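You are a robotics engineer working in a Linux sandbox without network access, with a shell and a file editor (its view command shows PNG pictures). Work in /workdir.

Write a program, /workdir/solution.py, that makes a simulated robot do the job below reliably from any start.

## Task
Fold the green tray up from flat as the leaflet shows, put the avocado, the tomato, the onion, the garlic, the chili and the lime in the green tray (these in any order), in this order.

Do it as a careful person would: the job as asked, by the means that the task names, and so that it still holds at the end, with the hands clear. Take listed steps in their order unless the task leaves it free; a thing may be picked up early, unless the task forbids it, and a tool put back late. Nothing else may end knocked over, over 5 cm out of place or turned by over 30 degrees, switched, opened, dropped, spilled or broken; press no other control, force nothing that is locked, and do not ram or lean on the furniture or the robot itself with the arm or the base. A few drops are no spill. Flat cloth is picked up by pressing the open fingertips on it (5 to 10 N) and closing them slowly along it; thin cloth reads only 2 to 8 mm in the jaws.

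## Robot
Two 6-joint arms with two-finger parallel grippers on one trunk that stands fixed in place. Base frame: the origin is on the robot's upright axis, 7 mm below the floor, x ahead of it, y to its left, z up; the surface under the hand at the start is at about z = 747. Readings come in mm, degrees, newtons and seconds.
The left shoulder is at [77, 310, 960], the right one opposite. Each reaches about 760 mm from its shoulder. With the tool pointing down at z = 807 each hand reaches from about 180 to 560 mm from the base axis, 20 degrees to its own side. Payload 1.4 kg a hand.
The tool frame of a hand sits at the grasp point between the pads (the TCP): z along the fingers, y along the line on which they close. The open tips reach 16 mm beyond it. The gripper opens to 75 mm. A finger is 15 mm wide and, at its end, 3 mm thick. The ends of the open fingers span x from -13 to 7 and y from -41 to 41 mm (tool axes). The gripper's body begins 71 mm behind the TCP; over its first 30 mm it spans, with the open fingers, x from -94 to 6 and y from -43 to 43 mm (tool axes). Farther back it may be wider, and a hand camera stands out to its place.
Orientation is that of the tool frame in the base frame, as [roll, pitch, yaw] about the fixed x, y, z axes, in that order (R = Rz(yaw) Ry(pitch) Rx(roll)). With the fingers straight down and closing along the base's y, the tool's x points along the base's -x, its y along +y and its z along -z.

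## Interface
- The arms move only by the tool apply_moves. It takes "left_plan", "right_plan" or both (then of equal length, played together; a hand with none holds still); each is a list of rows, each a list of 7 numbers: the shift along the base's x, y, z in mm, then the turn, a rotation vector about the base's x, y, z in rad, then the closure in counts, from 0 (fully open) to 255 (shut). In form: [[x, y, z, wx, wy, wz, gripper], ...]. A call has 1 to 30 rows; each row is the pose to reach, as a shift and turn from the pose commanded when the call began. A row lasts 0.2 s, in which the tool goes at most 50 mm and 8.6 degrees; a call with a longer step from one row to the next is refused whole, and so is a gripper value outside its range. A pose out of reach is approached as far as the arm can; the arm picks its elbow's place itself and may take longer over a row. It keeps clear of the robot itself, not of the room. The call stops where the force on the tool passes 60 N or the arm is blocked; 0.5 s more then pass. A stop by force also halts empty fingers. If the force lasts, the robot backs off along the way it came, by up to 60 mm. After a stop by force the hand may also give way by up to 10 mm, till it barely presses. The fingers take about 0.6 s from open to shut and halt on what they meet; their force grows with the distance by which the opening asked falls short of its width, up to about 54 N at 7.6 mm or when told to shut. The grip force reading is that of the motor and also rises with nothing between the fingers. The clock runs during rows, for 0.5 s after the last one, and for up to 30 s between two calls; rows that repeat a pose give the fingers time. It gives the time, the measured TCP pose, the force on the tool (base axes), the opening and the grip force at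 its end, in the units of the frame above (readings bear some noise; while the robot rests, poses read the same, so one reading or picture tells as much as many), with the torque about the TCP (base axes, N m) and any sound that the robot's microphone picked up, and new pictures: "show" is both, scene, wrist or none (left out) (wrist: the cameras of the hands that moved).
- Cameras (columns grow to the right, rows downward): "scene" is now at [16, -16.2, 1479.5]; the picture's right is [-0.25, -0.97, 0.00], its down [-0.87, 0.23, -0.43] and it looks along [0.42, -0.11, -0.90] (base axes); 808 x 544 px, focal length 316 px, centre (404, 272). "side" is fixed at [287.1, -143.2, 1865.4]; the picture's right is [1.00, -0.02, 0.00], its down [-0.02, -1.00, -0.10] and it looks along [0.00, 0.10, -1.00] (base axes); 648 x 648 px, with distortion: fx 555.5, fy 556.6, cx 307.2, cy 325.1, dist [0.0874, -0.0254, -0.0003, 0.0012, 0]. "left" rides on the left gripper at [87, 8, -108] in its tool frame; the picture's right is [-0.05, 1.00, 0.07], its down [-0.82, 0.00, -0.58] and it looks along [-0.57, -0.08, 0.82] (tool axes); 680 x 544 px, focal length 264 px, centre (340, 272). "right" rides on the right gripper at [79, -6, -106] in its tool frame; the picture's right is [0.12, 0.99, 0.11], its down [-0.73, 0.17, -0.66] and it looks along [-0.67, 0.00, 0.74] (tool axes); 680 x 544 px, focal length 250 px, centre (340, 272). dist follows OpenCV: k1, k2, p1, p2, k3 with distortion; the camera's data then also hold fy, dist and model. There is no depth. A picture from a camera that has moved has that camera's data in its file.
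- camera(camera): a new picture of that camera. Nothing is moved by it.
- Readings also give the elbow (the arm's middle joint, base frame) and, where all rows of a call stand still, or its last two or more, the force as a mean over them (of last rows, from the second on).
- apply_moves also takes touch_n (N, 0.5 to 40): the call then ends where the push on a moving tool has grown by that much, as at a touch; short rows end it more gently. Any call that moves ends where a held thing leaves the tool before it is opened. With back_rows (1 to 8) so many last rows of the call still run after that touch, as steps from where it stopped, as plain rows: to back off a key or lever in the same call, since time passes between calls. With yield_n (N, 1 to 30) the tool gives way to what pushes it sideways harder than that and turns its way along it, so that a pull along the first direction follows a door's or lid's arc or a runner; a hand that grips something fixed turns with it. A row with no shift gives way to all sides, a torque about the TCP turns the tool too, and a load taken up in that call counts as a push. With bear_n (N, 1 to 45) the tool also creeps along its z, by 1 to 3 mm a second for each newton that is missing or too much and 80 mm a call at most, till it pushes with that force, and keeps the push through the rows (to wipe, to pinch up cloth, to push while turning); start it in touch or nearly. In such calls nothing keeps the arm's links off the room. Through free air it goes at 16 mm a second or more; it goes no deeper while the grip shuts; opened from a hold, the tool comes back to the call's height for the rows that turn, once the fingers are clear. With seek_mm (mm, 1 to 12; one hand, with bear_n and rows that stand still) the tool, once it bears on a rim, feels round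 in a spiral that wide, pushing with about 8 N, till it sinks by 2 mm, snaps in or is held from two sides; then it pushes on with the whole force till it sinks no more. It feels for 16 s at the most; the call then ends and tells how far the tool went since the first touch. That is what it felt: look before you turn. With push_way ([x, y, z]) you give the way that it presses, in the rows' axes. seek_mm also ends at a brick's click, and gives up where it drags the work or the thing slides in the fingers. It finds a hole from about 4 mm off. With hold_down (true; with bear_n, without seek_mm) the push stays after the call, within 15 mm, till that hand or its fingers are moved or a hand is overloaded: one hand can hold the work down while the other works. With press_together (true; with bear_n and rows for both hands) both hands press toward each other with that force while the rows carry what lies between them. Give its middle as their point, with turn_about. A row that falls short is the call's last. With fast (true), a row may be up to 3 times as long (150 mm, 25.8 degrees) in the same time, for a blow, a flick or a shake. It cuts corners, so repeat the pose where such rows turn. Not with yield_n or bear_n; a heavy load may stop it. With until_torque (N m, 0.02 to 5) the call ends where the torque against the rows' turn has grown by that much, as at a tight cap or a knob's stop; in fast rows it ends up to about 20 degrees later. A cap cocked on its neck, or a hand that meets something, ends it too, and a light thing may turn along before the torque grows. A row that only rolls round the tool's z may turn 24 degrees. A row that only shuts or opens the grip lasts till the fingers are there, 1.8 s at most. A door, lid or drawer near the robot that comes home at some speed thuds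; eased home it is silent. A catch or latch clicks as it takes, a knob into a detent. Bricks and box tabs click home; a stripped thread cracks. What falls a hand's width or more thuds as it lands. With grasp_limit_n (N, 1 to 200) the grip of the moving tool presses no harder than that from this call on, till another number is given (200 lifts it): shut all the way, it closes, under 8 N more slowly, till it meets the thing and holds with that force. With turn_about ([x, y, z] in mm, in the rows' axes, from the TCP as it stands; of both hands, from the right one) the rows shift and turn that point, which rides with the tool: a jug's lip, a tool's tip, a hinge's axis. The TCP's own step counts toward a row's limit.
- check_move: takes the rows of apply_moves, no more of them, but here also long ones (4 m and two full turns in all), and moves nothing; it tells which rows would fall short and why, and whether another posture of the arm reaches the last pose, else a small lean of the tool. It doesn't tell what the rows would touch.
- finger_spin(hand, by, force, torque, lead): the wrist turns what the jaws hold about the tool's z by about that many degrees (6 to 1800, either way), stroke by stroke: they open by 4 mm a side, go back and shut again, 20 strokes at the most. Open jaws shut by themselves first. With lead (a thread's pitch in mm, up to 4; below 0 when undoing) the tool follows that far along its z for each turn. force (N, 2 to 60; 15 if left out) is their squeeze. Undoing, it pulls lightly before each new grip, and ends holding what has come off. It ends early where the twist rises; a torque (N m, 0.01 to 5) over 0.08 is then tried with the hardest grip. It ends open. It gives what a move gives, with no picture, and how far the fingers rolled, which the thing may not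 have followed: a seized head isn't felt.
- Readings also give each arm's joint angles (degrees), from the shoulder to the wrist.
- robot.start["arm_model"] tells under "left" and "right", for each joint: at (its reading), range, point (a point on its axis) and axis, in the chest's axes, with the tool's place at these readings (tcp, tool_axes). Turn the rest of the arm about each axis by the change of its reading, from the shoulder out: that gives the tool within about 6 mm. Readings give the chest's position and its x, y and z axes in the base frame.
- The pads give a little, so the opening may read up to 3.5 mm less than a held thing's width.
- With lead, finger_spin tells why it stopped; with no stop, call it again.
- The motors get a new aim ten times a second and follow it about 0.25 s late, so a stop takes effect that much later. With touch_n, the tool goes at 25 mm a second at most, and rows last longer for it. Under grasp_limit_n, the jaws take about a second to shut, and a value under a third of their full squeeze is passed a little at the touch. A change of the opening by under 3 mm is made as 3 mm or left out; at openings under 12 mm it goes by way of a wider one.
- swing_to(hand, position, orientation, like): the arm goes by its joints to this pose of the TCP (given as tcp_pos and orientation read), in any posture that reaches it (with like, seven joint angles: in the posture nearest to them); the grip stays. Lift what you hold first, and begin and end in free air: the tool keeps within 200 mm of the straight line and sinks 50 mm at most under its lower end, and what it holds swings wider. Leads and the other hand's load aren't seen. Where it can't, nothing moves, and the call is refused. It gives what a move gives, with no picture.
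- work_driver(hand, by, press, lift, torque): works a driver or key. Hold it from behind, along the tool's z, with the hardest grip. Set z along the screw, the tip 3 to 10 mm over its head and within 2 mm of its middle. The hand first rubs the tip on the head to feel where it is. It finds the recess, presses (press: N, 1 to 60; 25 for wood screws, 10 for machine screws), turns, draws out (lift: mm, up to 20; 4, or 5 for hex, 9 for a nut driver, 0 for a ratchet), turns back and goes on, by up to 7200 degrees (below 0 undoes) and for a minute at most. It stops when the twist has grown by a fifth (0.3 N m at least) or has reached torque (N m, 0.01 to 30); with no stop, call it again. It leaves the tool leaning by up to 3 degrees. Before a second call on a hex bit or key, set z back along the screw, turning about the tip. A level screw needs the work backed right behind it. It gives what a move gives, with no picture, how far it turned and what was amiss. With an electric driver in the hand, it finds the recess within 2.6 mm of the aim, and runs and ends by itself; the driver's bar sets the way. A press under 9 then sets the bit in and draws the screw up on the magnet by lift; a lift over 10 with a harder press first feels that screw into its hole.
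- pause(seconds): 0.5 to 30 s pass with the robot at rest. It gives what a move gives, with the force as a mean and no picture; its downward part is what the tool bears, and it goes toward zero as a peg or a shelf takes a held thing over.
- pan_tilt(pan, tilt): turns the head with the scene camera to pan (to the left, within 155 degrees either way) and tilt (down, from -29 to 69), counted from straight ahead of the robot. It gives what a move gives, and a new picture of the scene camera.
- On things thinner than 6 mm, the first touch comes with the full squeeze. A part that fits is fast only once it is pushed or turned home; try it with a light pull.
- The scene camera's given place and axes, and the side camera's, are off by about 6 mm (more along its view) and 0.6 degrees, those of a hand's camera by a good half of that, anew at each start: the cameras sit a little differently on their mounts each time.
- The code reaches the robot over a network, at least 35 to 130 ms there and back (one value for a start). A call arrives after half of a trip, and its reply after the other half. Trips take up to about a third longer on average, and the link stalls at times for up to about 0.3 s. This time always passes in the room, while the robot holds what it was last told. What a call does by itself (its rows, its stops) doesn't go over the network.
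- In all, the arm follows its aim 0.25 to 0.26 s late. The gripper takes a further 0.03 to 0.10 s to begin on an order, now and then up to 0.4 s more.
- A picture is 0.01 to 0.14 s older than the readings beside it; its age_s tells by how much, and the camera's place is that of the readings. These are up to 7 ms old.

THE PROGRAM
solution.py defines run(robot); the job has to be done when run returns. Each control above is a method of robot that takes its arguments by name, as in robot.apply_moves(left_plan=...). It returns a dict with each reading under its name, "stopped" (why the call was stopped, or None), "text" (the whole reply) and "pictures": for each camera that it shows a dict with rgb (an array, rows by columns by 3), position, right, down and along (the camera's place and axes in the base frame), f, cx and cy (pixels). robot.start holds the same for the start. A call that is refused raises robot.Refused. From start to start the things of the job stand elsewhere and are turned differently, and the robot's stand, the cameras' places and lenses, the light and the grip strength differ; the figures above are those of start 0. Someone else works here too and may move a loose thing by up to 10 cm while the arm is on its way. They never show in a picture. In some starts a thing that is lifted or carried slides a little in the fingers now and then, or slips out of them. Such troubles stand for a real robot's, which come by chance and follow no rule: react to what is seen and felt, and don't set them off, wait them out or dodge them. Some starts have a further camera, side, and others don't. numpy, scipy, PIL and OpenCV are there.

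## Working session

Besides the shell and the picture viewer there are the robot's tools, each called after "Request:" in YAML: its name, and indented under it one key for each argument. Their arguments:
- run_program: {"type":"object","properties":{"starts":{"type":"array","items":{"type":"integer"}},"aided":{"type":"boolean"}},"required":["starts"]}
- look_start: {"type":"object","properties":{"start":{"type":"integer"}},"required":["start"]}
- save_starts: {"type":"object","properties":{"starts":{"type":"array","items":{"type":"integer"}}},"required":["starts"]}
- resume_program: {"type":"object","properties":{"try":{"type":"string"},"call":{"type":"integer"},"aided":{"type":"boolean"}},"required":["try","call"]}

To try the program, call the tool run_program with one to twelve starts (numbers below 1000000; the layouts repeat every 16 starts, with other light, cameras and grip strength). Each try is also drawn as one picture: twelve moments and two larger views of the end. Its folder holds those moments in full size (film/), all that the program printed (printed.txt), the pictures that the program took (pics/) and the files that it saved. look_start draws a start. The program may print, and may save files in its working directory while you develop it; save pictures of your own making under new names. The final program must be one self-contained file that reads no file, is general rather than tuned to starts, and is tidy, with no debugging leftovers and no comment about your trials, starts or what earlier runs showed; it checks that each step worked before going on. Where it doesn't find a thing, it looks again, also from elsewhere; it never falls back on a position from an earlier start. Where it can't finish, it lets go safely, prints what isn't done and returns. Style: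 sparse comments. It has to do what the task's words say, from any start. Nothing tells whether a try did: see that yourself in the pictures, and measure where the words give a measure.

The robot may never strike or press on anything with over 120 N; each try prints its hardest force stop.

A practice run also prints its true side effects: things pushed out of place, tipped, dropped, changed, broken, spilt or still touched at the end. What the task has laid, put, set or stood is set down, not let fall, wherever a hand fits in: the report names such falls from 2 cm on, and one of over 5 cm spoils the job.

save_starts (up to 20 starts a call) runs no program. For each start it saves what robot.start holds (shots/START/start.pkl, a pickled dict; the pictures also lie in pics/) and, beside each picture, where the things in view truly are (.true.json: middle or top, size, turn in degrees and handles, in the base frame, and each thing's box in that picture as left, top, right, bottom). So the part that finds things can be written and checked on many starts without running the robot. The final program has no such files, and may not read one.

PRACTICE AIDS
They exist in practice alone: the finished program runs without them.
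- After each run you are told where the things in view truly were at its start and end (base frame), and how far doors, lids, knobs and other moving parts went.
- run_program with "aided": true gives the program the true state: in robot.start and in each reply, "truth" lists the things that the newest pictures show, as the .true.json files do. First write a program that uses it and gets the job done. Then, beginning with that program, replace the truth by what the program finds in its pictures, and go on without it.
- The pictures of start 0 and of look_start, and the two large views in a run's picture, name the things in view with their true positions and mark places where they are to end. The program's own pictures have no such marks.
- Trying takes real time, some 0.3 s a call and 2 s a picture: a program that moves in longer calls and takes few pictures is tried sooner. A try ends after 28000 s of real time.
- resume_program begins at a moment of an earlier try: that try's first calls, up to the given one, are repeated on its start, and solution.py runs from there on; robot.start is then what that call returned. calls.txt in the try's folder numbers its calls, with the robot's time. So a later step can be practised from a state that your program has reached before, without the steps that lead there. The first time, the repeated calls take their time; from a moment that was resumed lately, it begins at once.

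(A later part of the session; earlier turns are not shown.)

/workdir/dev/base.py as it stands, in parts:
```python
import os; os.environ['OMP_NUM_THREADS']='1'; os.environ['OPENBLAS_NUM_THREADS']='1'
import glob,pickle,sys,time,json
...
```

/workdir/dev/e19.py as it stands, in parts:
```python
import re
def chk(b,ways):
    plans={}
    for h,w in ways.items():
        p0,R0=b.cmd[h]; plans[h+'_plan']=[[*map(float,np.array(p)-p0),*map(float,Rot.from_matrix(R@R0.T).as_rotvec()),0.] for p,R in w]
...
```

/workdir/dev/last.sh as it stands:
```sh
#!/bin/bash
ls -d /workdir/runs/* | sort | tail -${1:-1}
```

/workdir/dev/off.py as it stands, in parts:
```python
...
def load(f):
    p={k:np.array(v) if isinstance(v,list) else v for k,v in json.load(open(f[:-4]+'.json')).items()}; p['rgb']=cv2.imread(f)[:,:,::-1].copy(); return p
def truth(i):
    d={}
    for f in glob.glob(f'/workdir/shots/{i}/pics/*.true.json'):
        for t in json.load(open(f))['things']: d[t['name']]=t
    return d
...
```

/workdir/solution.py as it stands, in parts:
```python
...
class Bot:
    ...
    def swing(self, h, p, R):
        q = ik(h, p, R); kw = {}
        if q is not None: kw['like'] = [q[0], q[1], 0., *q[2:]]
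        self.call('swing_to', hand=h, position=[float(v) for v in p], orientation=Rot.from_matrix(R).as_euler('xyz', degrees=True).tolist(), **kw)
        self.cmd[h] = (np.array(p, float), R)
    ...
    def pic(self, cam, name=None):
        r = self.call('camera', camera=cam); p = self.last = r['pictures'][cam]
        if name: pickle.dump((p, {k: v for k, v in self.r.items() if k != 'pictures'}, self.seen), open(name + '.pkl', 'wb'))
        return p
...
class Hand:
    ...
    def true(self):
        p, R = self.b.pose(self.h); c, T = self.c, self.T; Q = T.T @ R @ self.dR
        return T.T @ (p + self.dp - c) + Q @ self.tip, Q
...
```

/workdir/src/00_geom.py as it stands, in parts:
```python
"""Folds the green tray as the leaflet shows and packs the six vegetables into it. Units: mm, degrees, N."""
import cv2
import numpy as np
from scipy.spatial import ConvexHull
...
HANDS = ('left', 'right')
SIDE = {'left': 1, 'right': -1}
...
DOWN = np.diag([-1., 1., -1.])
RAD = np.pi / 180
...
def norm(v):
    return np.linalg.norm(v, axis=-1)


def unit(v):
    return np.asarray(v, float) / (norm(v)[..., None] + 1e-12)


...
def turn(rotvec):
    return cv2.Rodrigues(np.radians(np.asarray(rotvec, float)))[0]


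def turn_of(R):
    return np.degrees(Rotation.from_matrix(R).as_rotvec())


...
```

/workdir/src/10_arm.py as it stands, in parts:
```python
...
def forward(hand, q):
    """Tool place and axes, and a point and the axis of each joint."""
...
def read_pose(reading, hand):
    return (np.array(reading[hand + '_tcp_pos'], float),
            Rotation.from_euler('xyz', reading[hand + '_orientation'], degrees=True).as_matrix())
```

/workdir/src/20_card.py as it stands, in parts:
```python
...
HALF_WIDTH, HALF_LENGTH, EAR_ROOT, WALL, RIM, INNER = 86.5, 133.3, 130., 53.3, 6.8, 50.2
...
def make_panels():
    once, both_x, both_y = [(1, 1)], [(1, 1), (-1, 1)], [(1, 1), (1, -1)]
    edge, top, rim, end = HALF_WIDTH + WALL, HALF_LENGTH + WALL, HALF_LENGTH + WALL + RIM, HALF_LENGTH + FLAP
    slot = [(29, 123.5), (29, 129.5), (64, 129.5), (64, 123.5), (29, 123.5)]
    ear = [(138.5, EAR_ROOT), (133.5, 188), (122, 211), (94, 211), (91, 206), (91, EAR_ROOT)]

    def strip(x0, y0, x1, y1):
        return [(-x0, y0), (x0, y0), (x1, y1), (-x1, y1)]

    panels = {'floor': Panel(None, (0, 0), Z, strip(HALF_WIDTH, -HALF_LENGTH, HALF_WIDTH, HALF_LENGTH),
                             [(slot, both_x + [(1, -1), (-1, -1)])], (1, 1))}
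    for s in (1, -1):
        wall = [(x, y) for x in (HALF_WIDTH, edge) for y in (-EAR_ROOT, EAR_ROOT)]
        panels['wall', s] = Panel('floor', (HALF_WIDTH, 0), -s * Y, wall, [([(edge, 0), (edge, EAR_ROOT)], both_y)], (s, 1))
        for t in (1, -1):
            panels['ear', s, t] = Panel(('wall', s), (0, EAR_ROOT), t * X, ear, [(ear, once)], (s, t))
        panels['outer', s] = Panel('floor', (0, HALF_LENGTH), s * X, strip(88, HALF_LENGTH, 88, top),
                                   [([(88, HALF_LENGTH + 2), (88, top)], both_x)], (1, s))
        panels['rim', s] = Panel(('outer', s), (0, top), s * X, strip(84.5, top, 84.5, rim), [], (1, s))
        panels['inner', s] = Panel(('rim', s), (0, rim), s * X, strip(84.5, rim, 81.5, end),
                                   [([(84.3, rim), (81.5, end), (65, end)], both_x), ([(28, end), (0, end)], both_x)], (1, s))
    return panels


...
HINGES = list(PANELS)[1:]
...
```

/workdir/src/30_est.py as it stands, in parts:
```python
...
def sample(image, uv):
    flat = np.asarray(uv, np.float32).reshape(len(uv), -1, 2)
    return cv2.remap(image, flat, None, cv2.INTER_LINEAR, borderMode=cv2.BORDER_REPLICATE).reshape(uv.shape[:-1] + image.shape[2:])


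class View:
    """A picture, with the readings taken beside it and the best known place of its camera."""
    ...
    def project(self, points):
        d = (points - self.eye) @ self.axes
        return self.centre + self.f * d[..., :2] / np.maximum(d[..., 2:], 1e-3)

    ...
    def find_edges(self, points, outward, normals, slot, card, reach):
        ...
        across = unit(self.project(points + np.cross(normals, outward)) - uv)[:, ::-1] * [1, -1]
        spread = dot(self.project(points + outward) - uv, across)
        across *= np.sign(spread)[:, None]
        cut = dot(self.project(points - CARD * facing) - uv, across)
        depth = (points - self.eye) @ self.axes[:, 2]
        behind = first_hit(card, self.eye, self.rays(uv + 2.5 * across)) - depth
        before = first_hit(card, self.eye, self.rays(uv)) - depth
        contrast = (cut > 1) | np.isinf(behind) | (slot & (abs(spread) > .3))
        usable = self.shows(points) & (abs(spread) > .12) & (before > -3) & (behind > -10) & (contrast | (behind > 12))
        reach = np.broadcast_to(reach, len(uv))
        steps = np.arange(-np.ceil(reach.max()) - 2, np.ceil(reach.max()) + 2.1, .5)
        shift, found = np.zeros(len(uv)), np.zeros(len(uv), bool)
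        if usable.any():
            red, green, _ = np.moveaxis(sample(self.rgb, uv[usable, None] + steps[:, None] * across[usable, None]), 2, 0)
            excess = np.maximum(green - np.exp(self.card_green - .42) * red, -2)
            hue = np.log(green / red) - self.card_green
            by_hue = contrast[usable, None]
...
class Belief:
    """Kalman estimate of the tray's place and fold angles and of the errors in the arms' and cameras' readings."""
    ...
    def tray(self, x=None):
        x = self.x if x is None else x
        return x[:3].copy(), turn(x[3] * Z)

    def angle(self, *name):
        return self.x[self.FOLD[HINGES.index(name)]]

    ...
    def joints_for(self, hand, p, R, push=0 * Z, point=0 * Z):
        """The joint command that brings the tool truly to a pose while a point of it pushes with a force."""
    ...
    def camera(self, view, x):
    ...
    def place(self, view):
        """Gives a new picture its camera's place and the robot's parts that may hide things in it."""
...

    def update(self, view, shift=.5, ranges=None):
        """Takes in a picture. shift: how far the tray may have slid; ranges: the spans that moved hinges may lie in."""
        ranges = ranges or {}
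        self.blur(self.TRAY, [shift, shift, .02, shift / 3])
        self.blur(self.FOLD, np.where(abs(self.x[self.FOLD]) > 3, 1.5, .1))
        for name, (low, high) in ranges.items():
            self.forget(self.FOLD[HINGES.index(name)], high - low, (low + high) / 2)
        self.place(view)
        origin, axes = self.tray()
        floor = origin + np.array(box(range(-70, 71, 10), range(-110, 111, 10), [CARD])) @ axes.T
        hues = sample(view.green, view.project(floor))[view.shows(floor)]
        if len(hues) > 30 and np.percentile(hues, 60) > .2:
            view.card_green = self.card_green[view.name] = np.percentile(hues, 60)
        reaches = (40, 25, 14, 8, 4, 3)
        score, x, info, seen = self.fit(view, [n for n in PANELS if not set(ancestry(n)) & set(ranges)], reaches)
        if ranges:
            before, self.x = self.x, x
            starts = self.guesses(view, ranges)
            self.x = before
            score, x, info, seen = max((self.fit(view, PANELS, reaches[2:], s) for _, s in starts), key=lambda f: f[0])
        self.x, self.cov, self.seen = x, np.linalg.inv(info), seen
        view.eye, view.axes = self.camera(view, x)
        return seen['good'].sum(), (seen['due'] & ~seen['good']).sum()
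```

View /workdir/view/a.png

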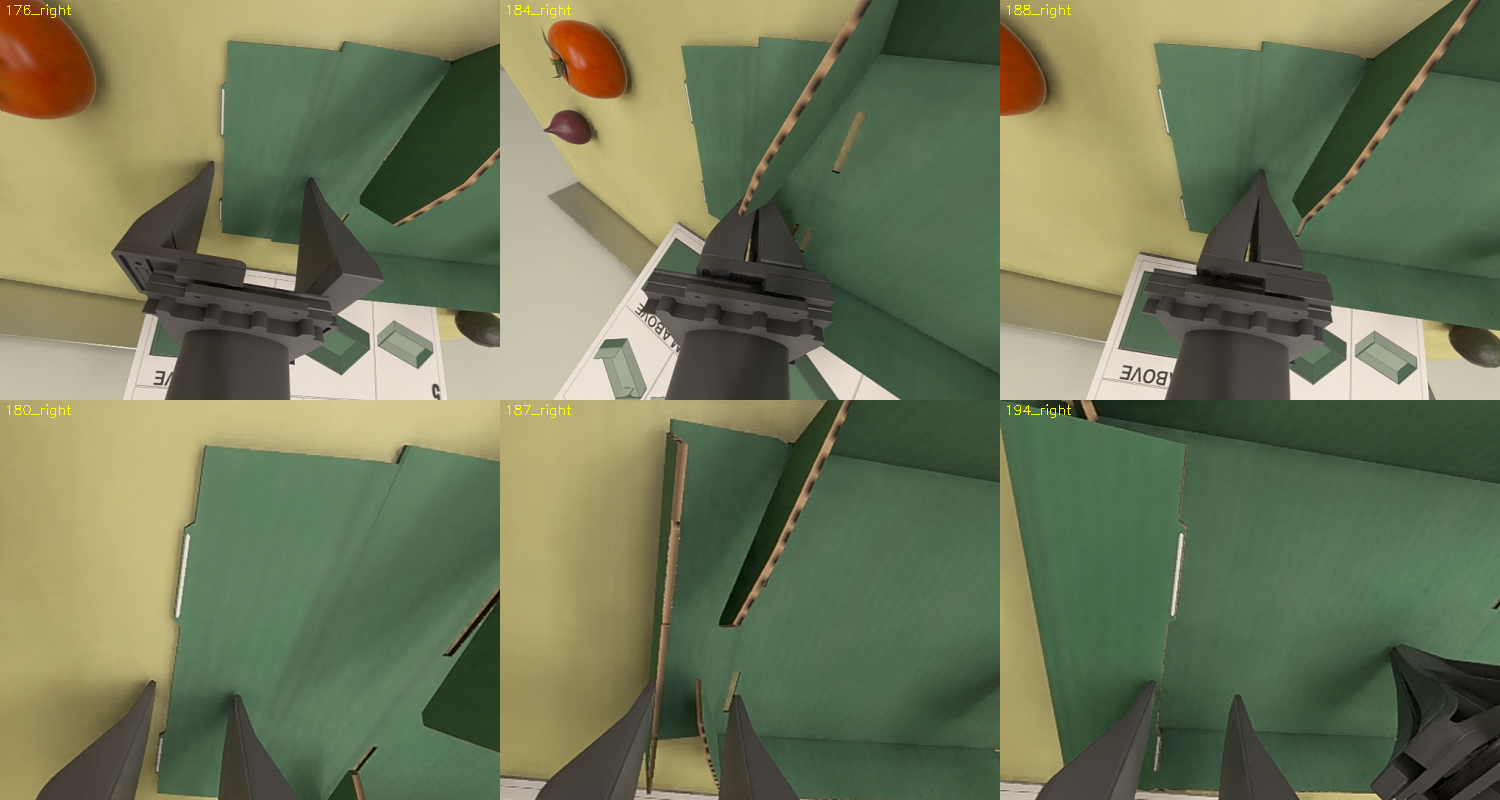

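```bash
cd /workdir; grep -h "^  #" runs/*/log.txt | sed 's/^  #[0-9]* //; s/[0-9.]\+/N/g' | sort | uniq -c | sort -rn | cut -c1-330 | head -12; grep -h -i "left the tool" runs/*/printed.txt | head -2 | cut -c1-400; grep -h -i "grip.*counts\|closure" runs/*/printed.txt | head -2 | cut -c1-200
```

```text
     12 stops so far: N, the hardest at N N
      9 right hand OOR: row N (row N: joint N at its end (N is at the shoulder); short by N mm and N degrees)
      7 stopped in row N (right hand): touch
      5 left hand OOR: row N (row N: the arm would meet the robot's body; short by N mm and N degrees)
      4 stopped in row N (left hand): touch
      2 stops so far: N, the hardest at N N | stopped in row N (left hand): the force on the tool passed its limit at N N (the readings are from after the stop); the commanded pose is now the measured one
      2 right hand out of reach, approached as far as the arm can: row N (row N: the arm would meet the robot's body; short by N mm and N degrees)
      2 right hand OOR: row N (row N: the arm would meet the other arm; short by N mm and N degrees)
      1 the right forearm leant on something, up to N N | stopped in row N (left hand): the force on the tool passed its limit at N N (the readings are from after the stop) (forearm on the other arm); the c
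      1 the right forearm leant on something, up to N N
      1 stops so far: N, the hardest at N N | stopped in row N (right hand): the force on the tool passed its limit at N N (the readings are from after the stop); the commanded pose is now the measured one
      1 stopped in row N (right hand): the force on the tool passed its limit at N N (the readings are from after the stop); the commanded pose is now the measured one
```

```bash
cd /workdir; grep -h "held thing" runs/*/log.txt runs/*/printed.txt| cut -c1-330 | head -4; grep -h "^  #" runs/*/log.txt | sed 's/^  #[0-9]* //; s/[0-9.]\+/N/g' | sort | uniq -c | sort -rn | cut -c1-200 | tail -n +13 | head; python3 -c "
import pickle
p,r,s=pickle.load(open('runs/042_start0/cal_left_03.pkl','rb')); print(list(r)); print(s['avocado'] if 'avocado' in s else s.keys()); print({k:v for k,v in p.items() if k!='rgb'})"
```

```text
  #32 stopped in row 1 (left hand): the held thing left the tool; the commanded pose is now the measured one
      1 stopped in row N (left hand): the held thing left the tool; the commanded pose is now the measured one
      1 stopped in row N (left hand): the force on the tool changed by as much as was asked; the commanded pose now lies on the row's line, as far along as the tool got
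      1 right hand OOR: row N (row N: the arm would meet the robot's body; short by N mm and N degrees)
      1 left hand OOR: row N (row N: joint N at its end (N is at the shoulder); short by N mm and N degrees) | stops so far: N, the hardest at N N
['stopped', 'text', 'time_s', 'left_tcp_pos', 'left_orientation', 'left_wrist_force', 'left_moment', 'left_grip_width', 'left_gripper_force', 'left_joint angles', 'left_elbow', 'right_tcp_pos', 'right_orientation', 'right_wrist_force', 'right_moment', 'right_grip_width', 'right_gripper_force', 'right_joint angles', 'right_elbow', "left joints allow a turn about the tool's z of", 'chest position', 'chest axes', 'head pan, tilt', 'truth']
{'name': 'avocado', 'centre': [597.0, 242.0, 775.0], 'size': [92.0, 58.0, 55.0], 'yaw': 74.0, 'tilt': 0, 'foot_top_z': [747.0, 802.0]}
{'position': array([238.4,  -1.7, 949.7]), 'right': array([ 0.0585,  0.9396, -0.3374]), 'down': array([0.7114, 0.1978, 0.6744]), 'along': array([ 0.7003, -0.2795, -0.6568]), 'f': 264.3, 'cx': 340.0, 'cy': 272.0, 'age_s': 0.097}
```

```bash
cd /workdir/src; python3 - <<'E'
import re
s=open('20_card.py').read()
s=s.replace("slot = [(29, 123.5), (29, 129.5), (64, 129.5), (64, 123.5), (29, 123.5)]","slot = [(28.2, 123.8), (28.2, 129.1), (64.3, 129.1), (64.3, 123.8), (28.2, 123.8)]")
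s=s.replace("ear = [(138.5, EAR_ROOT), (133.5, 188), (122, 211), (94, 211), (91, 206), (91, EAR_ROOT)]","ear = [(138, EAR_ROOT), (133.7, 188), (122.2, 211.6), (94, 211.6), (90.7, 207), (90.7, EAR_ROOT)]")
s=s.replace("[([(88, HALF_LENGTH + 2), (88, top)], both_x)]","[([(88.3, HALF_LENGTH + 4), (88.3, top)], both_x)]").replace("[(84.3, rim), (81.5, end), (65, end)]","[(84, rim), (81.1, end), (65, end)]")
open('20_card.py','w').write(s)
s=open('30_est.py').read()
s=s.replace("(behind > -10)","(behind > -1.5)")
s=s.replace('''    def update(self, view, shift''','''    def observe(self, part, slopes, miss, noise):
        J = np.zeros((len(miss), len(self.x)))
        J[:, part] = slopes
        gain = self.cov @ J.T @ np.linalg.inv(J @ self.cov @ J.T + noise ** 2 * np.eye(len(miss)))
        self.x = self.x + gain @ miss
        self.cov = self.cov - gain @ J @ self.cov
        self.cov = (self.cov + self.cov.T) / 2

    def sight_fingertips(self, view):
        """The shut fingertips, seen against the card, tell how the camera sits on the hand."""
        self.place(view)
        p, R = self.tool(view.name, view.reading)
        tip = p + R @ [6, 0, 16]
        uv = view.project(tip)
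        up = unit(uv - view.project(tip - R[:, 2]))
        side = np.array([-up[1], up[0]])
        steps = np.arange(-16, 16.1, .25)
        red, green, _ = np.moveaxis(sample(view.rgb, uv + steps[:, None, None] * up + steps[:, None] * side), 2, 0)
        excess = green - np.exp(view.card_green - .42) * red
        finger = excess < .55 * np.median(excess[-12:])
        rows = np.flatnonzero(finger.sum(1) < 10)
        if len(rows) and 16 < rows[0] < len(steps) - 16 and finger[rows[0] + 6:].mean() < .01:
            end = np.flatnonzero(finger[rows[0] - 8])
            if 18 < len(end) < 48 and np.ptp(end) < 48:
                slopes = np.array([view.project(tip - axis) - uv for axis in R.T]).T
                self.observe(self.ARM[view.name][12:15], slopes, steps[rows[0]] * up + steps[end].mean() * side, .8)
                return True
        return False

    def update(self, view, shift''')
open('30_est.py','w').write(s)
s=open('00_geom.py').read()
s=s.replace("import cv2\n","import re\n\nimport cv2\n")
open('00_geom.py','w').write(s)
E
cat > 40_motion.py <<'E'
# ---------------------------------------------------------------- moving

OPEN = 75.
TIP = np.array([.5, 0, 16.])
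WORLD = 0 * Z, np.eye(3)


class Arm:
    """Moves a point of the tool through waypoints, which are given in a frame and inherit what they leave out."""

    def __init__(self, body, hand):
        self.body, self.hand, self.side = body, hand, SIDE[hand]
        self.command, self.width = read_pose(body.reading, hand), OPEN
        self.frame, self.point, self.R, self.queue = WORLD, TIP, DOWN, []
        self.sideways = turn(-90 * self.side * Z) @ DOWN

    def opening(self):
        return self.body.reading[self.hand + '_grip_width']

    def force(self):
        return self.body.reading[self.hand + '_wrist_force'] @ self.frame[1]

    def tool(self):
        return self.body.belief.tool(self.hand, self.body.reading)

    def where(self):
        (p, R), (origin, axes) = self.tool(), self.frame
        return (p + R @ self.point - origin) @ axes

    def use(self, frame=None):
        """Takes waypoints in this frame from now on; by default that of the tray as it now stands."""
        frame = frame or self.body.belief.tray()
        self.frame, self.R, self.point = frame, frame[1].T @ self.frame[1] @ self.R, TIP
        return self

    def joints(self, at, R, point=TIP, push=0 * Z):
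        origin, axes = self.frame
        return self.body.belief.joints_for(self.hand, origin + axes @ (at - R @ point), axes @ R, axes @ push, point)

    def add(self, at, R=None, point=None, push=0 * Z, width=None, step=40.):
        self.R = self.R if R is None else R
        self.point = self.point if point is None else point
        self.width = self.width if width is None else width
        p, R = forward(self.hand, self.joints(at, self.R, self.point, push)[0])[:2]
        self.queue.append((p, R, self.width, step))

    def to(self, at, R=None, point=None, push=0 * Z, width=None, step=40., **options):
        self.add(at, R, point, push, width, step)
        return self.run(**options)

    def grip(self, width, force):
        self.width = width
        self.queue.append((*self.command, width, 40.))
        self.run(grasp_limit_n=force)
        return self.opening()

    def rows(self):
        rows, (p0, R0) = [], self.command
        for p, R, width, step in self.queue:
            spin = turn_of(R @ R0.T)
            n = max(1, int(np.ceil(max(norm(p - p0) / step, norm(spin) / np.clip(step / 2.5, 2, 8)) - 1e-6)))
            rows += [(p0 + (p - p0) * k / n, turn(spin * k / n) @ R0, width, step) for k in range(1, n + 1)]
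            p0, R0 = p, R
        return rows

    def run(self, **options):
        """Plays the waypoints. Returns why the arm stopped short, if it did."""
        while self.queue:
            rows, (p0, R0) = self.rows(), self.command
            rows, self.queue = rows[:30], rows[30:]
            plan = [np.r_[p - p0, turn_of(R @ R0.T) * RAD, 255 * (1 - width / OPEN)].tolist() for p, R, width, _ in rows]
            reply = self.body.call('apply_moves', **{self.hand + '_plan': plan}, **options)
            short = re.search(r'out of reach[^:]*: rows? ([^(]*)', reply['text'])
            short = short and int(re.findall(r'\d+', short[1])[-1]) == len(rows)
            self.command = read_pose(reply, self.hand) if reply['stopped'] or short else rows[-1][:2]
            if 'held thing left' in reply['text']:
                row = re.search(r'stopped in row (\d+)', reply['text'])
                self.queue = rows[min(int(row[1]), len(rows)) - 1 if row else -1:] + self.queue
            elif reply['stopped'] or short:
                self.queue = []
                return reply['stopped'] or 'out of reach'
        return None

    def rise(self, height):
        """Goes straight up till the fingertips are at least that high over the table."""
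        self.use(WORLD)
        at, level = self.where(), self.body.belief.tray()[0][2] + height
        if at[2] < level - 5:
            self.to([at[0], at[1], level])

    def park(self):
        self.rise(130)
        self.to([300, 470 * self.side, self.body.belief.tray()[0][2] + 210], DOWN)


class Body:
    def __init__(self, robot):
        self.robot, self.reading, self.belief = robot, robot.start, Belief()
        self.arms = {SIDE[hand]: Arm(self, hand) for hand in HANDS}

    def call(self, control, **arguments):
        reply = getattr(self.robot, control)(**arguments)
        if 'time_s' in reply:
            self.reading = reply
        return reply

    def view(self, camera):
        return self.belief.place(View(camera, self.call('camera', camera=camera)))

    def look(self, camera, shift=.5, ranges=None):
        view = self.view(camera)
        view.hits, view.misses = self.belief.update(view, shift, ranges)
        return view


E
cat > ../dev/hook.py <<'E'
import pickle, glob, time, sys
np.set_printoptions(precision=1, suppress=True, linewidth=220)
_log = None
def log(*a):
    global _log
    if _log is None: _log = open('log.txt', 'a')
    print(*a, file=_log, flush=True)
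def short(n):
    if n[0] == 'wall': return 'B' if n[1] > 0 else 'F'
    if n[0] == 'ear': return ('l' if n[2] > 0 else 'r') + ('b' if n[1] > 0 else 'f')
    return ('L' if n[1] > 0 else 'R') + {'outer': 'o', 'rim': 't', 'inner': 'i'}[n[0]]
def truename(n, flip):
    fb = lambda s: 'back' if s * flip > 0 else 'front'; lr = lambda s: 'left' if s * flip > 0 else 'right'
    if n[0] == 'wall': return 'green tray %s wall' % fb(n[1])
    if n[0] == 'ear': return 'green tray %s %s ear' % (lr(n[2]), fb(n[1]))
    return 'green tray %s %s' % (lr(n[1]), {'outer': 'outer wall', 'rim': 'wall top', 'inner': 'inner wall'}[n[0]])
_Body = Body
class Body(_Body):
    def __init__(self, robot):
        _Body.__init__(self, robot); self.n = 0; self.truth = {}; self.extra = {}; self.note(robot.start); self.resumed = False
        for f in sorted(glob.glob('/workdir/runs/*/state2.pk'))[::-1] if self.reading['time_s'] else []:
            with open(f, 'rb') as fh:
                try:
                    while True:
                        k, st = pickle.load(fh)
                        if k == self.key(): best = st; self.resumed = True
                except EOFError: pass
            if self.resumed:
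                self.n, self.truth, self.extra, bel, arms = best; self.belief.__dict__.update(bel)
                for s in arms: self.arms[s].__dict__.update(arms[s]); self.arms[s].queue = []
                log('resumed', f, self.n); break
    def key(self): return (round(self.reading['time_s']), [round(v) for h in HANDS for v in self.reading[h + '_tcp_pos']])
    def save(self):
        with open('state2.pk', 'ab') as f:
            pickle.dump((self.key(), (self.n, self.truth, self.extra, {k: v for k, v in self.belief.__dict__.items() if k != 'seen'},
                                      {s: {k: v for k, v in a.__dict__.items() if k != 'body'} for s, a in self.arms.items()})), f)
    def note(self, r):
        self.now = {t['name']: t for t in r.get('truth', [])}; self.truth.update(self.now)
    def call(self, control, **kw):
        self.save(); self.n += 1
        r = _Body.call(self, control, **kw); self.note(r)
        extra = [l for l in r['text'].split('\n') if l and not l.startswith(('left_', 'right_', 'chest', 'head', 'time_s', 'left joints', 'right joints', 'taken', 'stops so far'))]
        if extra and (control != 'check_move' or 'short' in r['text']): log('  #%d' % self.n, ' | '.join(extra).replace('the force on the tool changed by as much as was asked; the commanded pose now lies on the row\'s line, as far along as the tool got', 'touch').replace('out of reach, approached as far as the arm can', 'OOR')[:170])
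        return r
    def look(self, camera, shift=.5, ranges=None, tag=None):
        B = self.belief; before = B.x.copy(), B.cov.copy(), dict(B.card_green)
        v = _Body.look(self, camera, shift, ranges)
        r = dict(v.reading); pic = dict(r['pictures'][camera]); pic['rgb'] = cv2.imencode('.png', pic['rgb'], [cv2.IMWRITE_PNG_COMPRESSION, 1])[1]; r['pictures'] = {camera: pic}
        pickle.dump((camera, r, shift, ranges, before), open('look%03d.pk' % self.n, 'wb'))
        self.report(tag or sys._getframe(1).f_code.co_name, camera, '%d/%d' % (v.hits, v.misses), ranges)
        return v
    def peek(self, camera, tag=''):
        self.call('camera', camera=camera); self.report(tag, camera, '', None, False)
    def report(self, tag, camera, text, ranges, est=True):
        B = self.belief; t = self.truth.get('green tray'); flip = -1 if t and t['yaw'] > 0 else 1; out = []
        for n in HINGES:
            a = B.angle(*n); tr = self.now.get(truename(n, flip), {}).get('now'); old = self.extra.get(n, (0, 0))
            if (ranges and n in ranges) or abs(a - old[0]) > 2.5 or (tr is not None and (abs(tr - old[1]) > 1.5 or (est and abs(tr - a) > 5))):
                out.append(short(n) + ('%.0f' % a if est else '') + ('' if tr is None else '(%.0f)' % tr)); self.extra[n] = a, old[1] if tr is None else tr
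        if est: out.append('T%s' % B.x[:4].round(0).astype(int))
        if camera in HANDS:
            a = self.arms[SIDE[camera]]; p, R = a.tool(); o, T = B.tray()
            out.append('tip%s w%.0f F%s' % (((p + R @ a.point - o + (B.x[B.JITTER[:3]] if est else 0)) @ T).round(0).astype(int), a.opening(), a.force().round(0).astype(int)))
        log('#%d %s %s %s' % (self.n, tag, camera[0], text), *out)
E
cat > ../dev/mk.sh <<'E'
#!/bin/bash
cat /workdir/src/*.py /workdir/dev/hook.py "$@" > /workdir/solution.py
E
cat > ../dev/lg.sh <<'E'
#!/bin/bash
cat ${1:-$(/workdir/dev/last.sh)}/log.txt | sed 's/\.0,/,/g; s/\.0\]/]/g; s/  */ /g; s/\[ /[/g' | cut -c1-190
E
du -sh /workdir/runs; df -h /workdir | tail -1
```

```text
626M	/workdir/runs
/dev/vda        252G  2.2G   80G   3% /
```

```bash
cd /workdir/src; cat > 60_fold.py <<'E'
# ---------------------------------------------------------------- folding

def calibrate(body, arm):
    """Looks at the flat blank from several postures, which shows how far the arm's readings are off."""
    belief, s = body.belief, arm.side
    origin, axes = belief.tray()
    middle = origin + axes @ [np.clip(370 - origin[0], -85, 0), 0, 0]
    for along, height, yaw, lean in ((90, 110, 0, (0, 0)), (20, 60, 0, (-15, -20)), (130, 70, 20, (15, 15)), (0, 70, 50, (-25, 0)),
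                                     (110, 80, 90, (15, -10)), (20, 60, 90, (0, 25)), (60, 40, 90, (-20, 0))):
        at, R = middle + s * along * axes[:, 1] + height * Z, turn([s * lean[0], lean[1], 0]) @ turn(-s * yaw * Z) @ DOWN
        for _ in range(8):
            if arm.use(WORLD).joints(at, R)[1] > 6:
                arm.to(at, R, width=0)
                view = body.look(arm.hand, .05)
                belief.sight_fingertips(view)
                break
            at = at + 25 * unit([160 - at[0], 300 * s - at[1], 0])
    arm.park()


def pinch_wall(body, arm, sx, y):
    """Starts a long wall: one fingertip holds the floor down while the other finger levers the wall's edge up."""
    wall = 'wall', sx
    inward = -sx * arm.sideways[0, 1] * Y

    def rolled(angle):
        return turn(-sx * angle * Y) @ arm.sideways

    arm.use().to([sx * 105, y, 70], rolled(0), width=OPEN)
    body.look(arm.hand, 3)
    for _ in range(7):
        rest = body.belief.angle(*wall)
        if rest > 38:
            break
        roll, squeeze, press, foot = (18, 22, 38, 68) if rest < 6 else (30, 24, 38, 68) if rest < 17 else (40, 30, 32, 74)
        arm.use().to([sx * (foot + 39.5), y, 10], rolled(-2.3))
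        body.look(arm.hand)
        arm.use().to([sx * (foot + 39.5), y, 0], step=5)
        arm.to([sx * (foot + 17.5), y, 2.4], point=TIP + 22 * inward, push=-press * Z, step=8)
        width = arm.grip(0, squeeze)
        pivot, push = np.array([sx * (foot + (OPEN - width) / 2), y, CARD]), np.array([-sx * .18, 0, -1]) * press
        if width > 20:
            for angle in np.linspace(0, roll, 6):
                arm.add(pivot, rolled(angle), TIP + (width / 2 + 2) * inward, push, step=8)
            arm.run()
            body.peek(arm.hand, 'rolled w%.0f' % width)
            pivot[0] = sx * min(abs(pivot[0]) + width - arm.opening(), 84)
            for angle in np.linspace(roll, 8, 4):
                arm.add(pivot, rolled(angle), TIP + (arm.opening() / 2 + 2) * inward, -press * angle / roll / 2 * Z, step=15)
        arm.to(pivot, step=15)
        arm.to(pivot + 5 * Z, width=OPEN)
        arm.to([sx * 108, y, 25], rolled(0), TIP)
        body.look(arm.hand, 4, {wall: (max(rest - 10, 0), 85)})
    arm.rise(90)


def hold_down(body, arm, y=70):
    arm.rise(100)
    arm.use().to([0, arm.side * y, 100], turn(-22 * arm.side * X) @ arm.sideways, width=0, grasp_limit_n=10)
    arm.to([0, arm.side * y, 15])
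    arm.to([0, arm.side * y, CARD - 1], step=6)
    arm.to([0, arm.side * y, CARD], push=-30 * Z, step=8)


def crease_wall(body, arm, sx):
    """Folds a started wall far over, so that it springs back to nearly upright."""
    def behind(angle):
        return np.array([sx * (HALF_WIDTH + 42 * cos(angle) + 5 * sin(angle)), arm.side * 97, 1.5 + 42 * sin(angle) - 3 * cos(angle)])

    rest = body.belief.angle('wall', sx)
    start = np.array([sx * (HALF_WIDTH + WALL * cos(rest) + 14), arm.side * 97, WALL * sin(rest) - 14])
    arm.rise(85)
    arm.use().to([*start[:2], 85], arm.sideways, width=0, grasp_limit_n=10)
    arm.add(start, step=20)
    for angle in np.arange(rest, 80, 10):
        arm.add([sx * (HALF_WIDTH + WALL * cos(angle) + 5), arm.side * 97, WALL * sin(angle) - 14], push=-4 * sx * X, step=8)
    for angle in np.linspace(90, 146, 7):
        arm.add(behind(angle), push=8 * np.array([-sx * sin(angle), 0, cos(angle)]), step=10)
    arm.to(behind(146), push=np.array([-sx * 8, 0, -20]), step=8)
    body.peek(arm.hand, 'creased')
    for angle in np.linspace(140, 60, 6):
        arm.add(behind(angle), step=15)
    arm.to(behind(60) + 50 * Z)
    body.look(arm.hand, 3, {('wall', sx): (20, 100), ('ear', sx, arm.side): (-20, 10)})


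def fold_ear(body, arm, sx, far=130):
    sy, wall = arm.side, body.belief.angle('wall', sx)

    def behind(angle, along=52, up=24):
        return np.array([sx * (HALF_WIDTH + up * cos(wall) - along * sin(angle) * sin(wall)), sy * (EAR_ROOT + along * cos(angle)),
                         1.5 + up * sin(wall) + along * sin(angle) * cos(wall)])

    arm.rise(90)
    arm.use().to([*behind(-35)[:2], 90], turn(-20 * sy * X) @ arm.sideways, width=0, grasp_limit_n=10)
    arm.add(behind(-35) + 8 * Z, step=20)
    for angle in np.arange(-20, far + 1, 15):
        arm.add(behind(angle), step=10)
    for angle in np.arange(far, 30, -15):
        arm.add(behind(angle), step=15)
    arm.to([*behind(40)[:2], 95])
    body.look(arm.hand, 2, {('ear', sx, sy): (-15, 100)})


def lift_flap(body, arm):
    sy = arm.side
    tip = lambda d: TIP - sy * d * Y
    roll = lambda a: turn(sy * a * X) @ DOWN
    pt = lambda u, z: np.array([0, sy * (HALF_LENGTH - u), z])
    fo = lambda u, z: np.array([0, -sy * u, z])
    arc = lambda a, r, d=0: pt(-r * cos(a), r * sin(a) - d)
    arm.rise(95)
    arm.use().to(pt(-122, 95), roll(-8), tip(-18), width=36, grasp_limit_n=200)
    arm.to(pt(-120, 25))
    body.look(arm.hand, 1)
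    arm.use().to(pt(-117, 8), point=tip(-18)); arm.to(pt(-117, -2), step=5)
    arm.add(pt(-110, -1), push=fo(7, 0), step=8); arm.add(pt(-110, 8), push=fo(7, 0), step=2)
    for a in (12, 22, 32): arm.add(arc(a, 110 - a / 8), push=fo(5, 1), step=5)
    arm.run(); body.look(arm.hand, 1, {('outer', sy): (0, 60), ('rim', sy): (-10, 50)})
    arm.add(arc(22, 110), step=8); arm.add(arc(14, 125), step=8); arm.to(pt(-125, 6))
    body.look(arm.hand, 1, {('outer', sy): (0, 40), ('rim', sy): (-10, 40)})
    arm.add(pt(-106, 6), push=fo(4, 0), step=8)
    for a in (24, 36, 48, 60): arm.add(arc(a, 106, 18), push=fo(4, 1), step=8)
    for a in (75, 90): arm.add(arc(a, 102, 20), push=fo(4, 0), step=8)
    for u, z in ((20, 80), (35, 75)): arm.add(pt(u, z), push=fo(4, 0), step=8)
    arm.run(); body.look(arm.hand, 1, {('outer', sy): (20, 110), ('rim', sy): (0, 110)})
    for u, z in ((0, 82), (-45, 72), (-70, 80), (-75, 115)): arm.add(pt(u, z), step=15)
    arm.run(); body.look(arm.hand, 1, {('outer', sy): (0, 80), ('rim', sy): (-10, 80)})


E
cd ../dev; cat > e24.py <<'E'
def begin(body):
    for a in body.arms.values(): a.to([300,470*a.side,960],DOWN)
    body.call('pan_tilt',pan=0,tilt=62); t=body.truth['green tray']
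    body.belief.x[:4]=[*t['centre'][:2],742,(t['yaw']+180)%180-90]; body.look('scene')
    for a in body.arms.values(): calibrate(body,a)
def run(robot):
    body=Body(robot); L,R=body.arms[1],body.arms[-1]
    begin(body)
    pinch_wall(body,R,1,-75); R.park(); pinch_wall(body,L,-1,60)
    hold_down(body,L); body.look('left',2)
    for sx in(1,-1): crease_wall(body,R,sx)
    for sx in(1,-1): fold_ear(body,R,sx)
    lift_flap(body,R); body.peek('left')
E
cat > dry.py <<'E'
"""Dry run of solution.py against an ideal robot: catches typos before a real try."""
import os; os.environ['OMP_NUM_THREADS']='1'; os.environ['OPENBLAS_NUM_THREADS']='1'
import sys,pickle,json,glob,runpy,numpy as np
from scipy.spatial.transform import Rotation as Rot
st=int(sys.argv[1]); s=pickle.load(open(f'/workdir/shots/{st}/start.pkl','rb'))
d={}
for f in glob.glob(f'/workdir/shots/{st}/pics/*.true.json'):
    for t in json.load(open(f))['things']: d[t['name']]=t
s['truth']=list(d.values())
class R:
    class Refused(Exception): pass
    start=s
    def __init__(s_): s_.r=dict(s,text='')
    def __getattr__(s_,n):
        def f(**k):
            r=s_.r=dict(s_.r)
            if n=='swing_to': r[k['hand']+'_tcp_pos']=k['position']; r[k['hand']+'_orientation']=k['orientation']
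            if n=='apply_moves':
                for h in('left','right'):
                    if h+'_plan' in k:
                        w=k[h+'_plan'][-1]; r[h+'_tcp_pos']=list(np.add(r[h+'_tcp_pos'],w[:3]))
                        r[h+'_orientation']=list((Rot.from_rotvec(w[3:6])*Rot.from_euler('xyz',r[h+'_orientation'],degrees=True)).as_euler('xyz',degrees=True))
            return r
        return f
os.system('rm -rf /tmp/dry'); os.makedirs('/tmp/dry'); os.chdir('/tmp/dry')
g={}; exec(compile(open('/workdir/solution.py').read(),'solution.py','exec'),g)
def upd(self,view,shift=0,ranges=None):
    for n,(a,b) in (ranges or {}).items(): self.x[self.FOLD[g['HINGES'].index(n)]]=.25*a+.75*b
    return 200,0
g['Belief'].update=upd
if len(sys.argv)>2:
    init=g['Belief'].__init__
    def i2(self): init(self); self.x[:4]=385,0,745,0
    g['Belief'].__init__=i2
g['run'](R()); print('dry ok')
E
./mk.sh e24.py; python3 dry.py 0
```

```text
dry ok
```

Request:
run_program:
  starts: [0]
  aided: true

```text
start 0: the program crashed; ended at 5 s after 4 calls; force stops 0; side effects: none; picture: runs/043_start0/film.png
truly, at the start (base frame, mm): green tray middle [370.0, -15.0, 748.0], turned -85.0 degrees; avocado middle [597.0, 242.0, 775.0], turned 74.0 degrees; green tray inside top [374.0, -14.0, 750.0], turned -85.0 degrees; tomato middle [350.0, -342.0, 767.0], turned -90.0 degrees; onion middle [455.0, -477.0, 772.0], turned -125.0 degrees; garlic middle [223.0, -307.0, 768.0], turned -151.0 degrees; chili middle [387.0, 342.0, 758.0], turned -102.0 degrees; lime middle [492.0, 311.0, 770.0], turned 25.0 degrees; green tray right front ear middle [272.0, -192.0, 748.0], turned to 0.0 degrees (shut 90.0, open 0.0); green tray right outer wall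 middle [383.0, -174.0, 748.0], turned to 0.0 degrees (shut 90.0, open 0.0); green tray right wall top middle [385.0, -204.0, 748.0], turned to 0.0 degrees (shut 90.0, open 0.0); green tray front wall middle [257.0, -24.0, 748.0], turned to 0.0 degrees (shut 90.0, open 0.0); green tray right inner wall middle [388.0, -233.0, 748.0], turned to 0.0 degrees (shut 90.0, open 0.0); green tray left inner wall middle [352.0, 204.0, 748.0], turned to 0.0 degrees (shut 90.0, open 0.0); green tray right back ear middle [495.0, -174.0, 748.0], turned to 0.0 degrees (shut 90.0, open 0.0); green tray left wall top middle [354.0, 175.0, 748.0], turned to 0.0 degrees (shut 90.0, open 0.0)
truly, at the end (base frame, mm): green tray middle [370.0, -15.0, 748.0], turned -85.0 degrees; avocado middle [597.0, 242.0, 775.0], turned 74.0 degrees; green tray inside top [374.0, -14.0, 750.0], turned -85.0 degrees; tomato middle [350.0, -342.0, 767.0], turned -90.0 degrees; onion middle [455.0, -477.0, 772.0], turned -125.0 degrees; garlic middle [223.0, -307.0, 768.0], turned -151.0 degrees; chili middle [387.0, 342.0, 758.0], turned -102.0 degrees; lime middle [492.0, 311.0, 770.0], turned 25.0 degrees; green tray right inner wall middle [388.0, -233.0, 748.0], turned to 0.0 degrees (shut 90.0, open 0.0); green tray left inner wall middle [352.0, 204.0, 748.0], turned to 0.0 degrees (shut 90.0, open 0.0); green tray right front ear middle [272.0, -192.0, 748.0], turned to 0.0 degrees (shut 90.0, open 0.0); green tray right wall top middle [385.0, -204.0, 748.0], turned to 0.0 degrees (shut 90.0, open 0.0); green tray left wall top middle [354.0, 175.0, 748.0], turned to 0.0 degrees (shut 90.0, open 0.0); green tray right outer wall middle [383.0, -174.0, 748.0], turned to 0.0 degrees (shut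 90.0, open 0.0); green tray left outer wall middle [357.0, 145.0, 748.0], turned to 0.0 degrees (shut 90.0, open 0.0); green tray left front ear middle [244.0, 145.0, 748.0], turned to 0.0 degrees (shut 90.0, open 0.0)
truly, parts that move: green tray right front ear turns from 90 (shut) to 0 (open) degrees: 0 at the start, 0 to 0 on the way, 0 at the end; green tray right outer wall turns from 90 (shut) to 0 (open) degrees: 0 at the start, 0 to 0 on the way, 0 at the end; green tray right wall top turns from 90 (shut) to 0 (open) degrees: 0 at the start, 0 to 0 on the way, 0 at the end; green tray front wall turns from 90 (shut) to 0 (open) degrees: 0 at the start, 0 to 0 on the way, 0 at the end; green tray right inner wall turns from 90 (shut) to 0 (open) degrees: 0 at the start, 0 to 0 on the way, 0 at the end; green tray left inner wall turns from 90 (shut) to 0 (open) degrees: 0 at the start, 0 to 0 on the way, 0 at the end; green tray right back ear turns from 90 (shut) to 0 (open) degrees: 0 at the start, 0 to 0 on the way, 0 at the end; green tray left wall top turns from 90 (shut) to 0 (open) degrees: 0 at the start, 0 to 0 on the way, 0 at the end
Traceback (most recent call last):
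  File "solution.py", line 830, in run
    begin(body)
    ~~~~~^^^^^^
  File "solution.py", line 826, in begin
    body.belief.x[:4]=[*t['centre'][:2],742,(t['yaw']+180)%180-90]; body.look('scene')
                                                                    ~~~~~~~~~^^^^^^^^^
  File "solution.py", line 805, in look
    v = _Body.look(self, camera, shift, ranges)
  File "solution.py", line 624, in look
    view = self.view(camera)
  File "solution.py", line 621, in view
    return self.belief.place(View(camera, self.call('camera', camera=camera)))
           ~~~~~~~~~~~~~~~~~^^^^^^^^^^^^^^^^^^^^^^^^^^^^^^^^^^^^^^^^^^^^^^^^^^
  File "solution.py", line 376, in place
    view.robot += hand_solids(*self.tool(hand, view.reading), view.reading[hand + '_grip_width'])[:4 + (hand != view.name)]
                               ~~~~~~~~~^^^^^^^^^^^^^^^^^^^^
  File "solution.py", line 343, in tool
    q = inverse(hand, *read_pose(reading, hand))
                       ~~~~~~~~~^^^^^^^^^^^^^^^
  File "solution.py", line 149, in read_pose
    return (np.array(reading[hand + '_tcp_pos'], float),
                     ~~~~~~~^^^^^^^^^^^^^^^^^^^
KeyError: 'left_tcp_pos'
```

```bash
cd /workdir; dev/lg.sh
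```

```text
cat: /workdir/runs/043_start0/log.txt: No such file or directory
```

```bash
cd /workdir/src; sed -i "s/View(camera, self.call('camera', camera=camera))/View(camera, {**self.reading, **self.call('camera', camera=camera)})/" 40_motion.py; cd ../dev; ./mk.sh e24.py; python3 dry.py 0
```

```text
dry ok
```

Request:
run_program:
  starts: [0]
  aided: true

```text
start 0: the program ran to its end; ended at 287 s after 183 calls; force stops 4, the hardest at 72 N; side effects: kit tray is still touched; picture: runs/044_start0/film.png
truly, at the start (base frame, mm): green tray middle [370.0, -15.0, 748.0], turned -85.0 degrees; avocado middle [597.0, 242.0, 775.0], turned 74.0 degrees; green tray inside top [374.0, -14.0, 750.0], turned -85.0 degrees; tomato middle [350.0, -342.0, 767.0], turned -90.0 degrees; onion middle [455.0, -477.0, 772.0], turned -125.0 degrees; garlic middle [223.0, -307.0, 768.0], turned -151.0 degrees; chili middle [387.0, 342.0, 758.0], turned -102.0 degrees; lime middle [492.0, 311.0, 770.0], turned 25.0 degrees; green tray right front ear middle [272.0, -192.0, 748.0], turned to 0.0 degrees (shut 90.0, open 0.0); green tray right outer wall middle [383.0, -174.0, 748.0], turned to 0.0 degrees (shut 90.0, open 0.0); green tray right wall top middle [385.0, -204.0, 748.0], turned to 0.0 degrees (shut 90.0, open 0.0); green tray front wall middle [257.0, -24.0, 748.0], turned to 0.0 degrees (shut 90.0, open 0.0); green tray right inner wall middle [388.0, -233.0, 748.0], turned to 0.0 degrees (shut 90.0, open 0.0); green tray left inner wall middle [352.0, 204.0, 748.0], turned to 0.0 degrees (shut 90.0, open 0.0); green tray right back ear middle [495.0, -174.0, 748.0], turned to 0.0 degrees (shut 90.0, open 0.0); green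 tray left wall top middle [354.0, 175.0, 748.0], turned to 0.0 degrees (shut 90.0, open 0.0)
truly, at the end (base frame, mm): green tray middle [275.0, -13.0, 748.0], turned -106.0 degrees; avocado middle [597.0, 242.0, 775.0], turned 74.0 degrees; green tray inside top [279.0, -14.0, 750.0], turned -106.0 degrees; tomato middle [350.0, -342.0, 767.0], turned -90.0 degrees; onion middle [455.0, -477.0, 772.0], turned -125.0 degrees; garlic middle [223.0, -307.0, 768.0], turned -151.0 degrees; chili middle [387.0, 342.0, 758.0], turned -102.0 degrees; lime middle [492.0, 311.0, 770.0], turned 25.0 degrees; green tray left outer wall middle [320.0, 141.0, 749.0], turned to 0.3 degrees (shut 90.0, open 0.0); green tray left wall top middle [329.0, 170.0, 749.0], turned to -0.1 degrees (shut 90.0, open 0.0); green tray left back ear middle [429.0, 119.0, 757.0], turned to -0.2 degrees (shut 90.0, open 0.0); green tray right back ear middle [333.0, -206.0, 757.0], turned to 0.8 degrees (shut 90.0, open 0.0); green tray back wall middle [382.0, -44.0, 757.0], turned to 19.4 degrees (shut 90.0, open 0.0); green tray left inner wall middle [337.0, 198.0, 749.0], turned to -0.1 degrees (shut 90.0, open 0.0); green tray left front ear middle [216.0, 181.0, 752.0], turned to 0.3 degrees (shut 90.0, open 0.0); green tray front wall middle [167.0, 19.0, 752.0], turned to 6.9 degrees (shut 90.0, open 0.0)
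truly, parts that move: green tray right front ear turns from 90 (shut) to 0 (open) degrees: 0 at the start, -0.1 to 0.2 on the way, -0.1 at the end; green tray right outer wall turns from 90 (shut) to 0 (open) degrees: 0 at the start, 0 to 0.7 on the way, -0 at the end; green tray right wall top turns from 90 (shut) to 0 (open) degrees: 0 at the start, 0 to 0.4 on the way, 0.4 at the end; green tray front wall turns from 90 (shut) to 0 (open) degrees: 0 at the start, 0 to 26 on the way, 6.9 at the end; green tray right inner wall turns from 90 (shut) to 0 (open) degrees: 0 at the start, 0 to 0 on the way, 0 at the end; green tray left inner wall turns from 90 (shut) to 0 (open) degrees: 0 at the start, -0.1 to 0 on the way, -0.1 at the end; green tray right back ear turns from 90 (shut) to 0 (open) degrees: 0 at the start, -0.9 to 0.8 on the way, 0.8 at the end; green tray left wall top turns from 90 (shut) to 0 (open) degrees: 0 at the start, -0.1 to 0 on the way, -0.1 at the end
```

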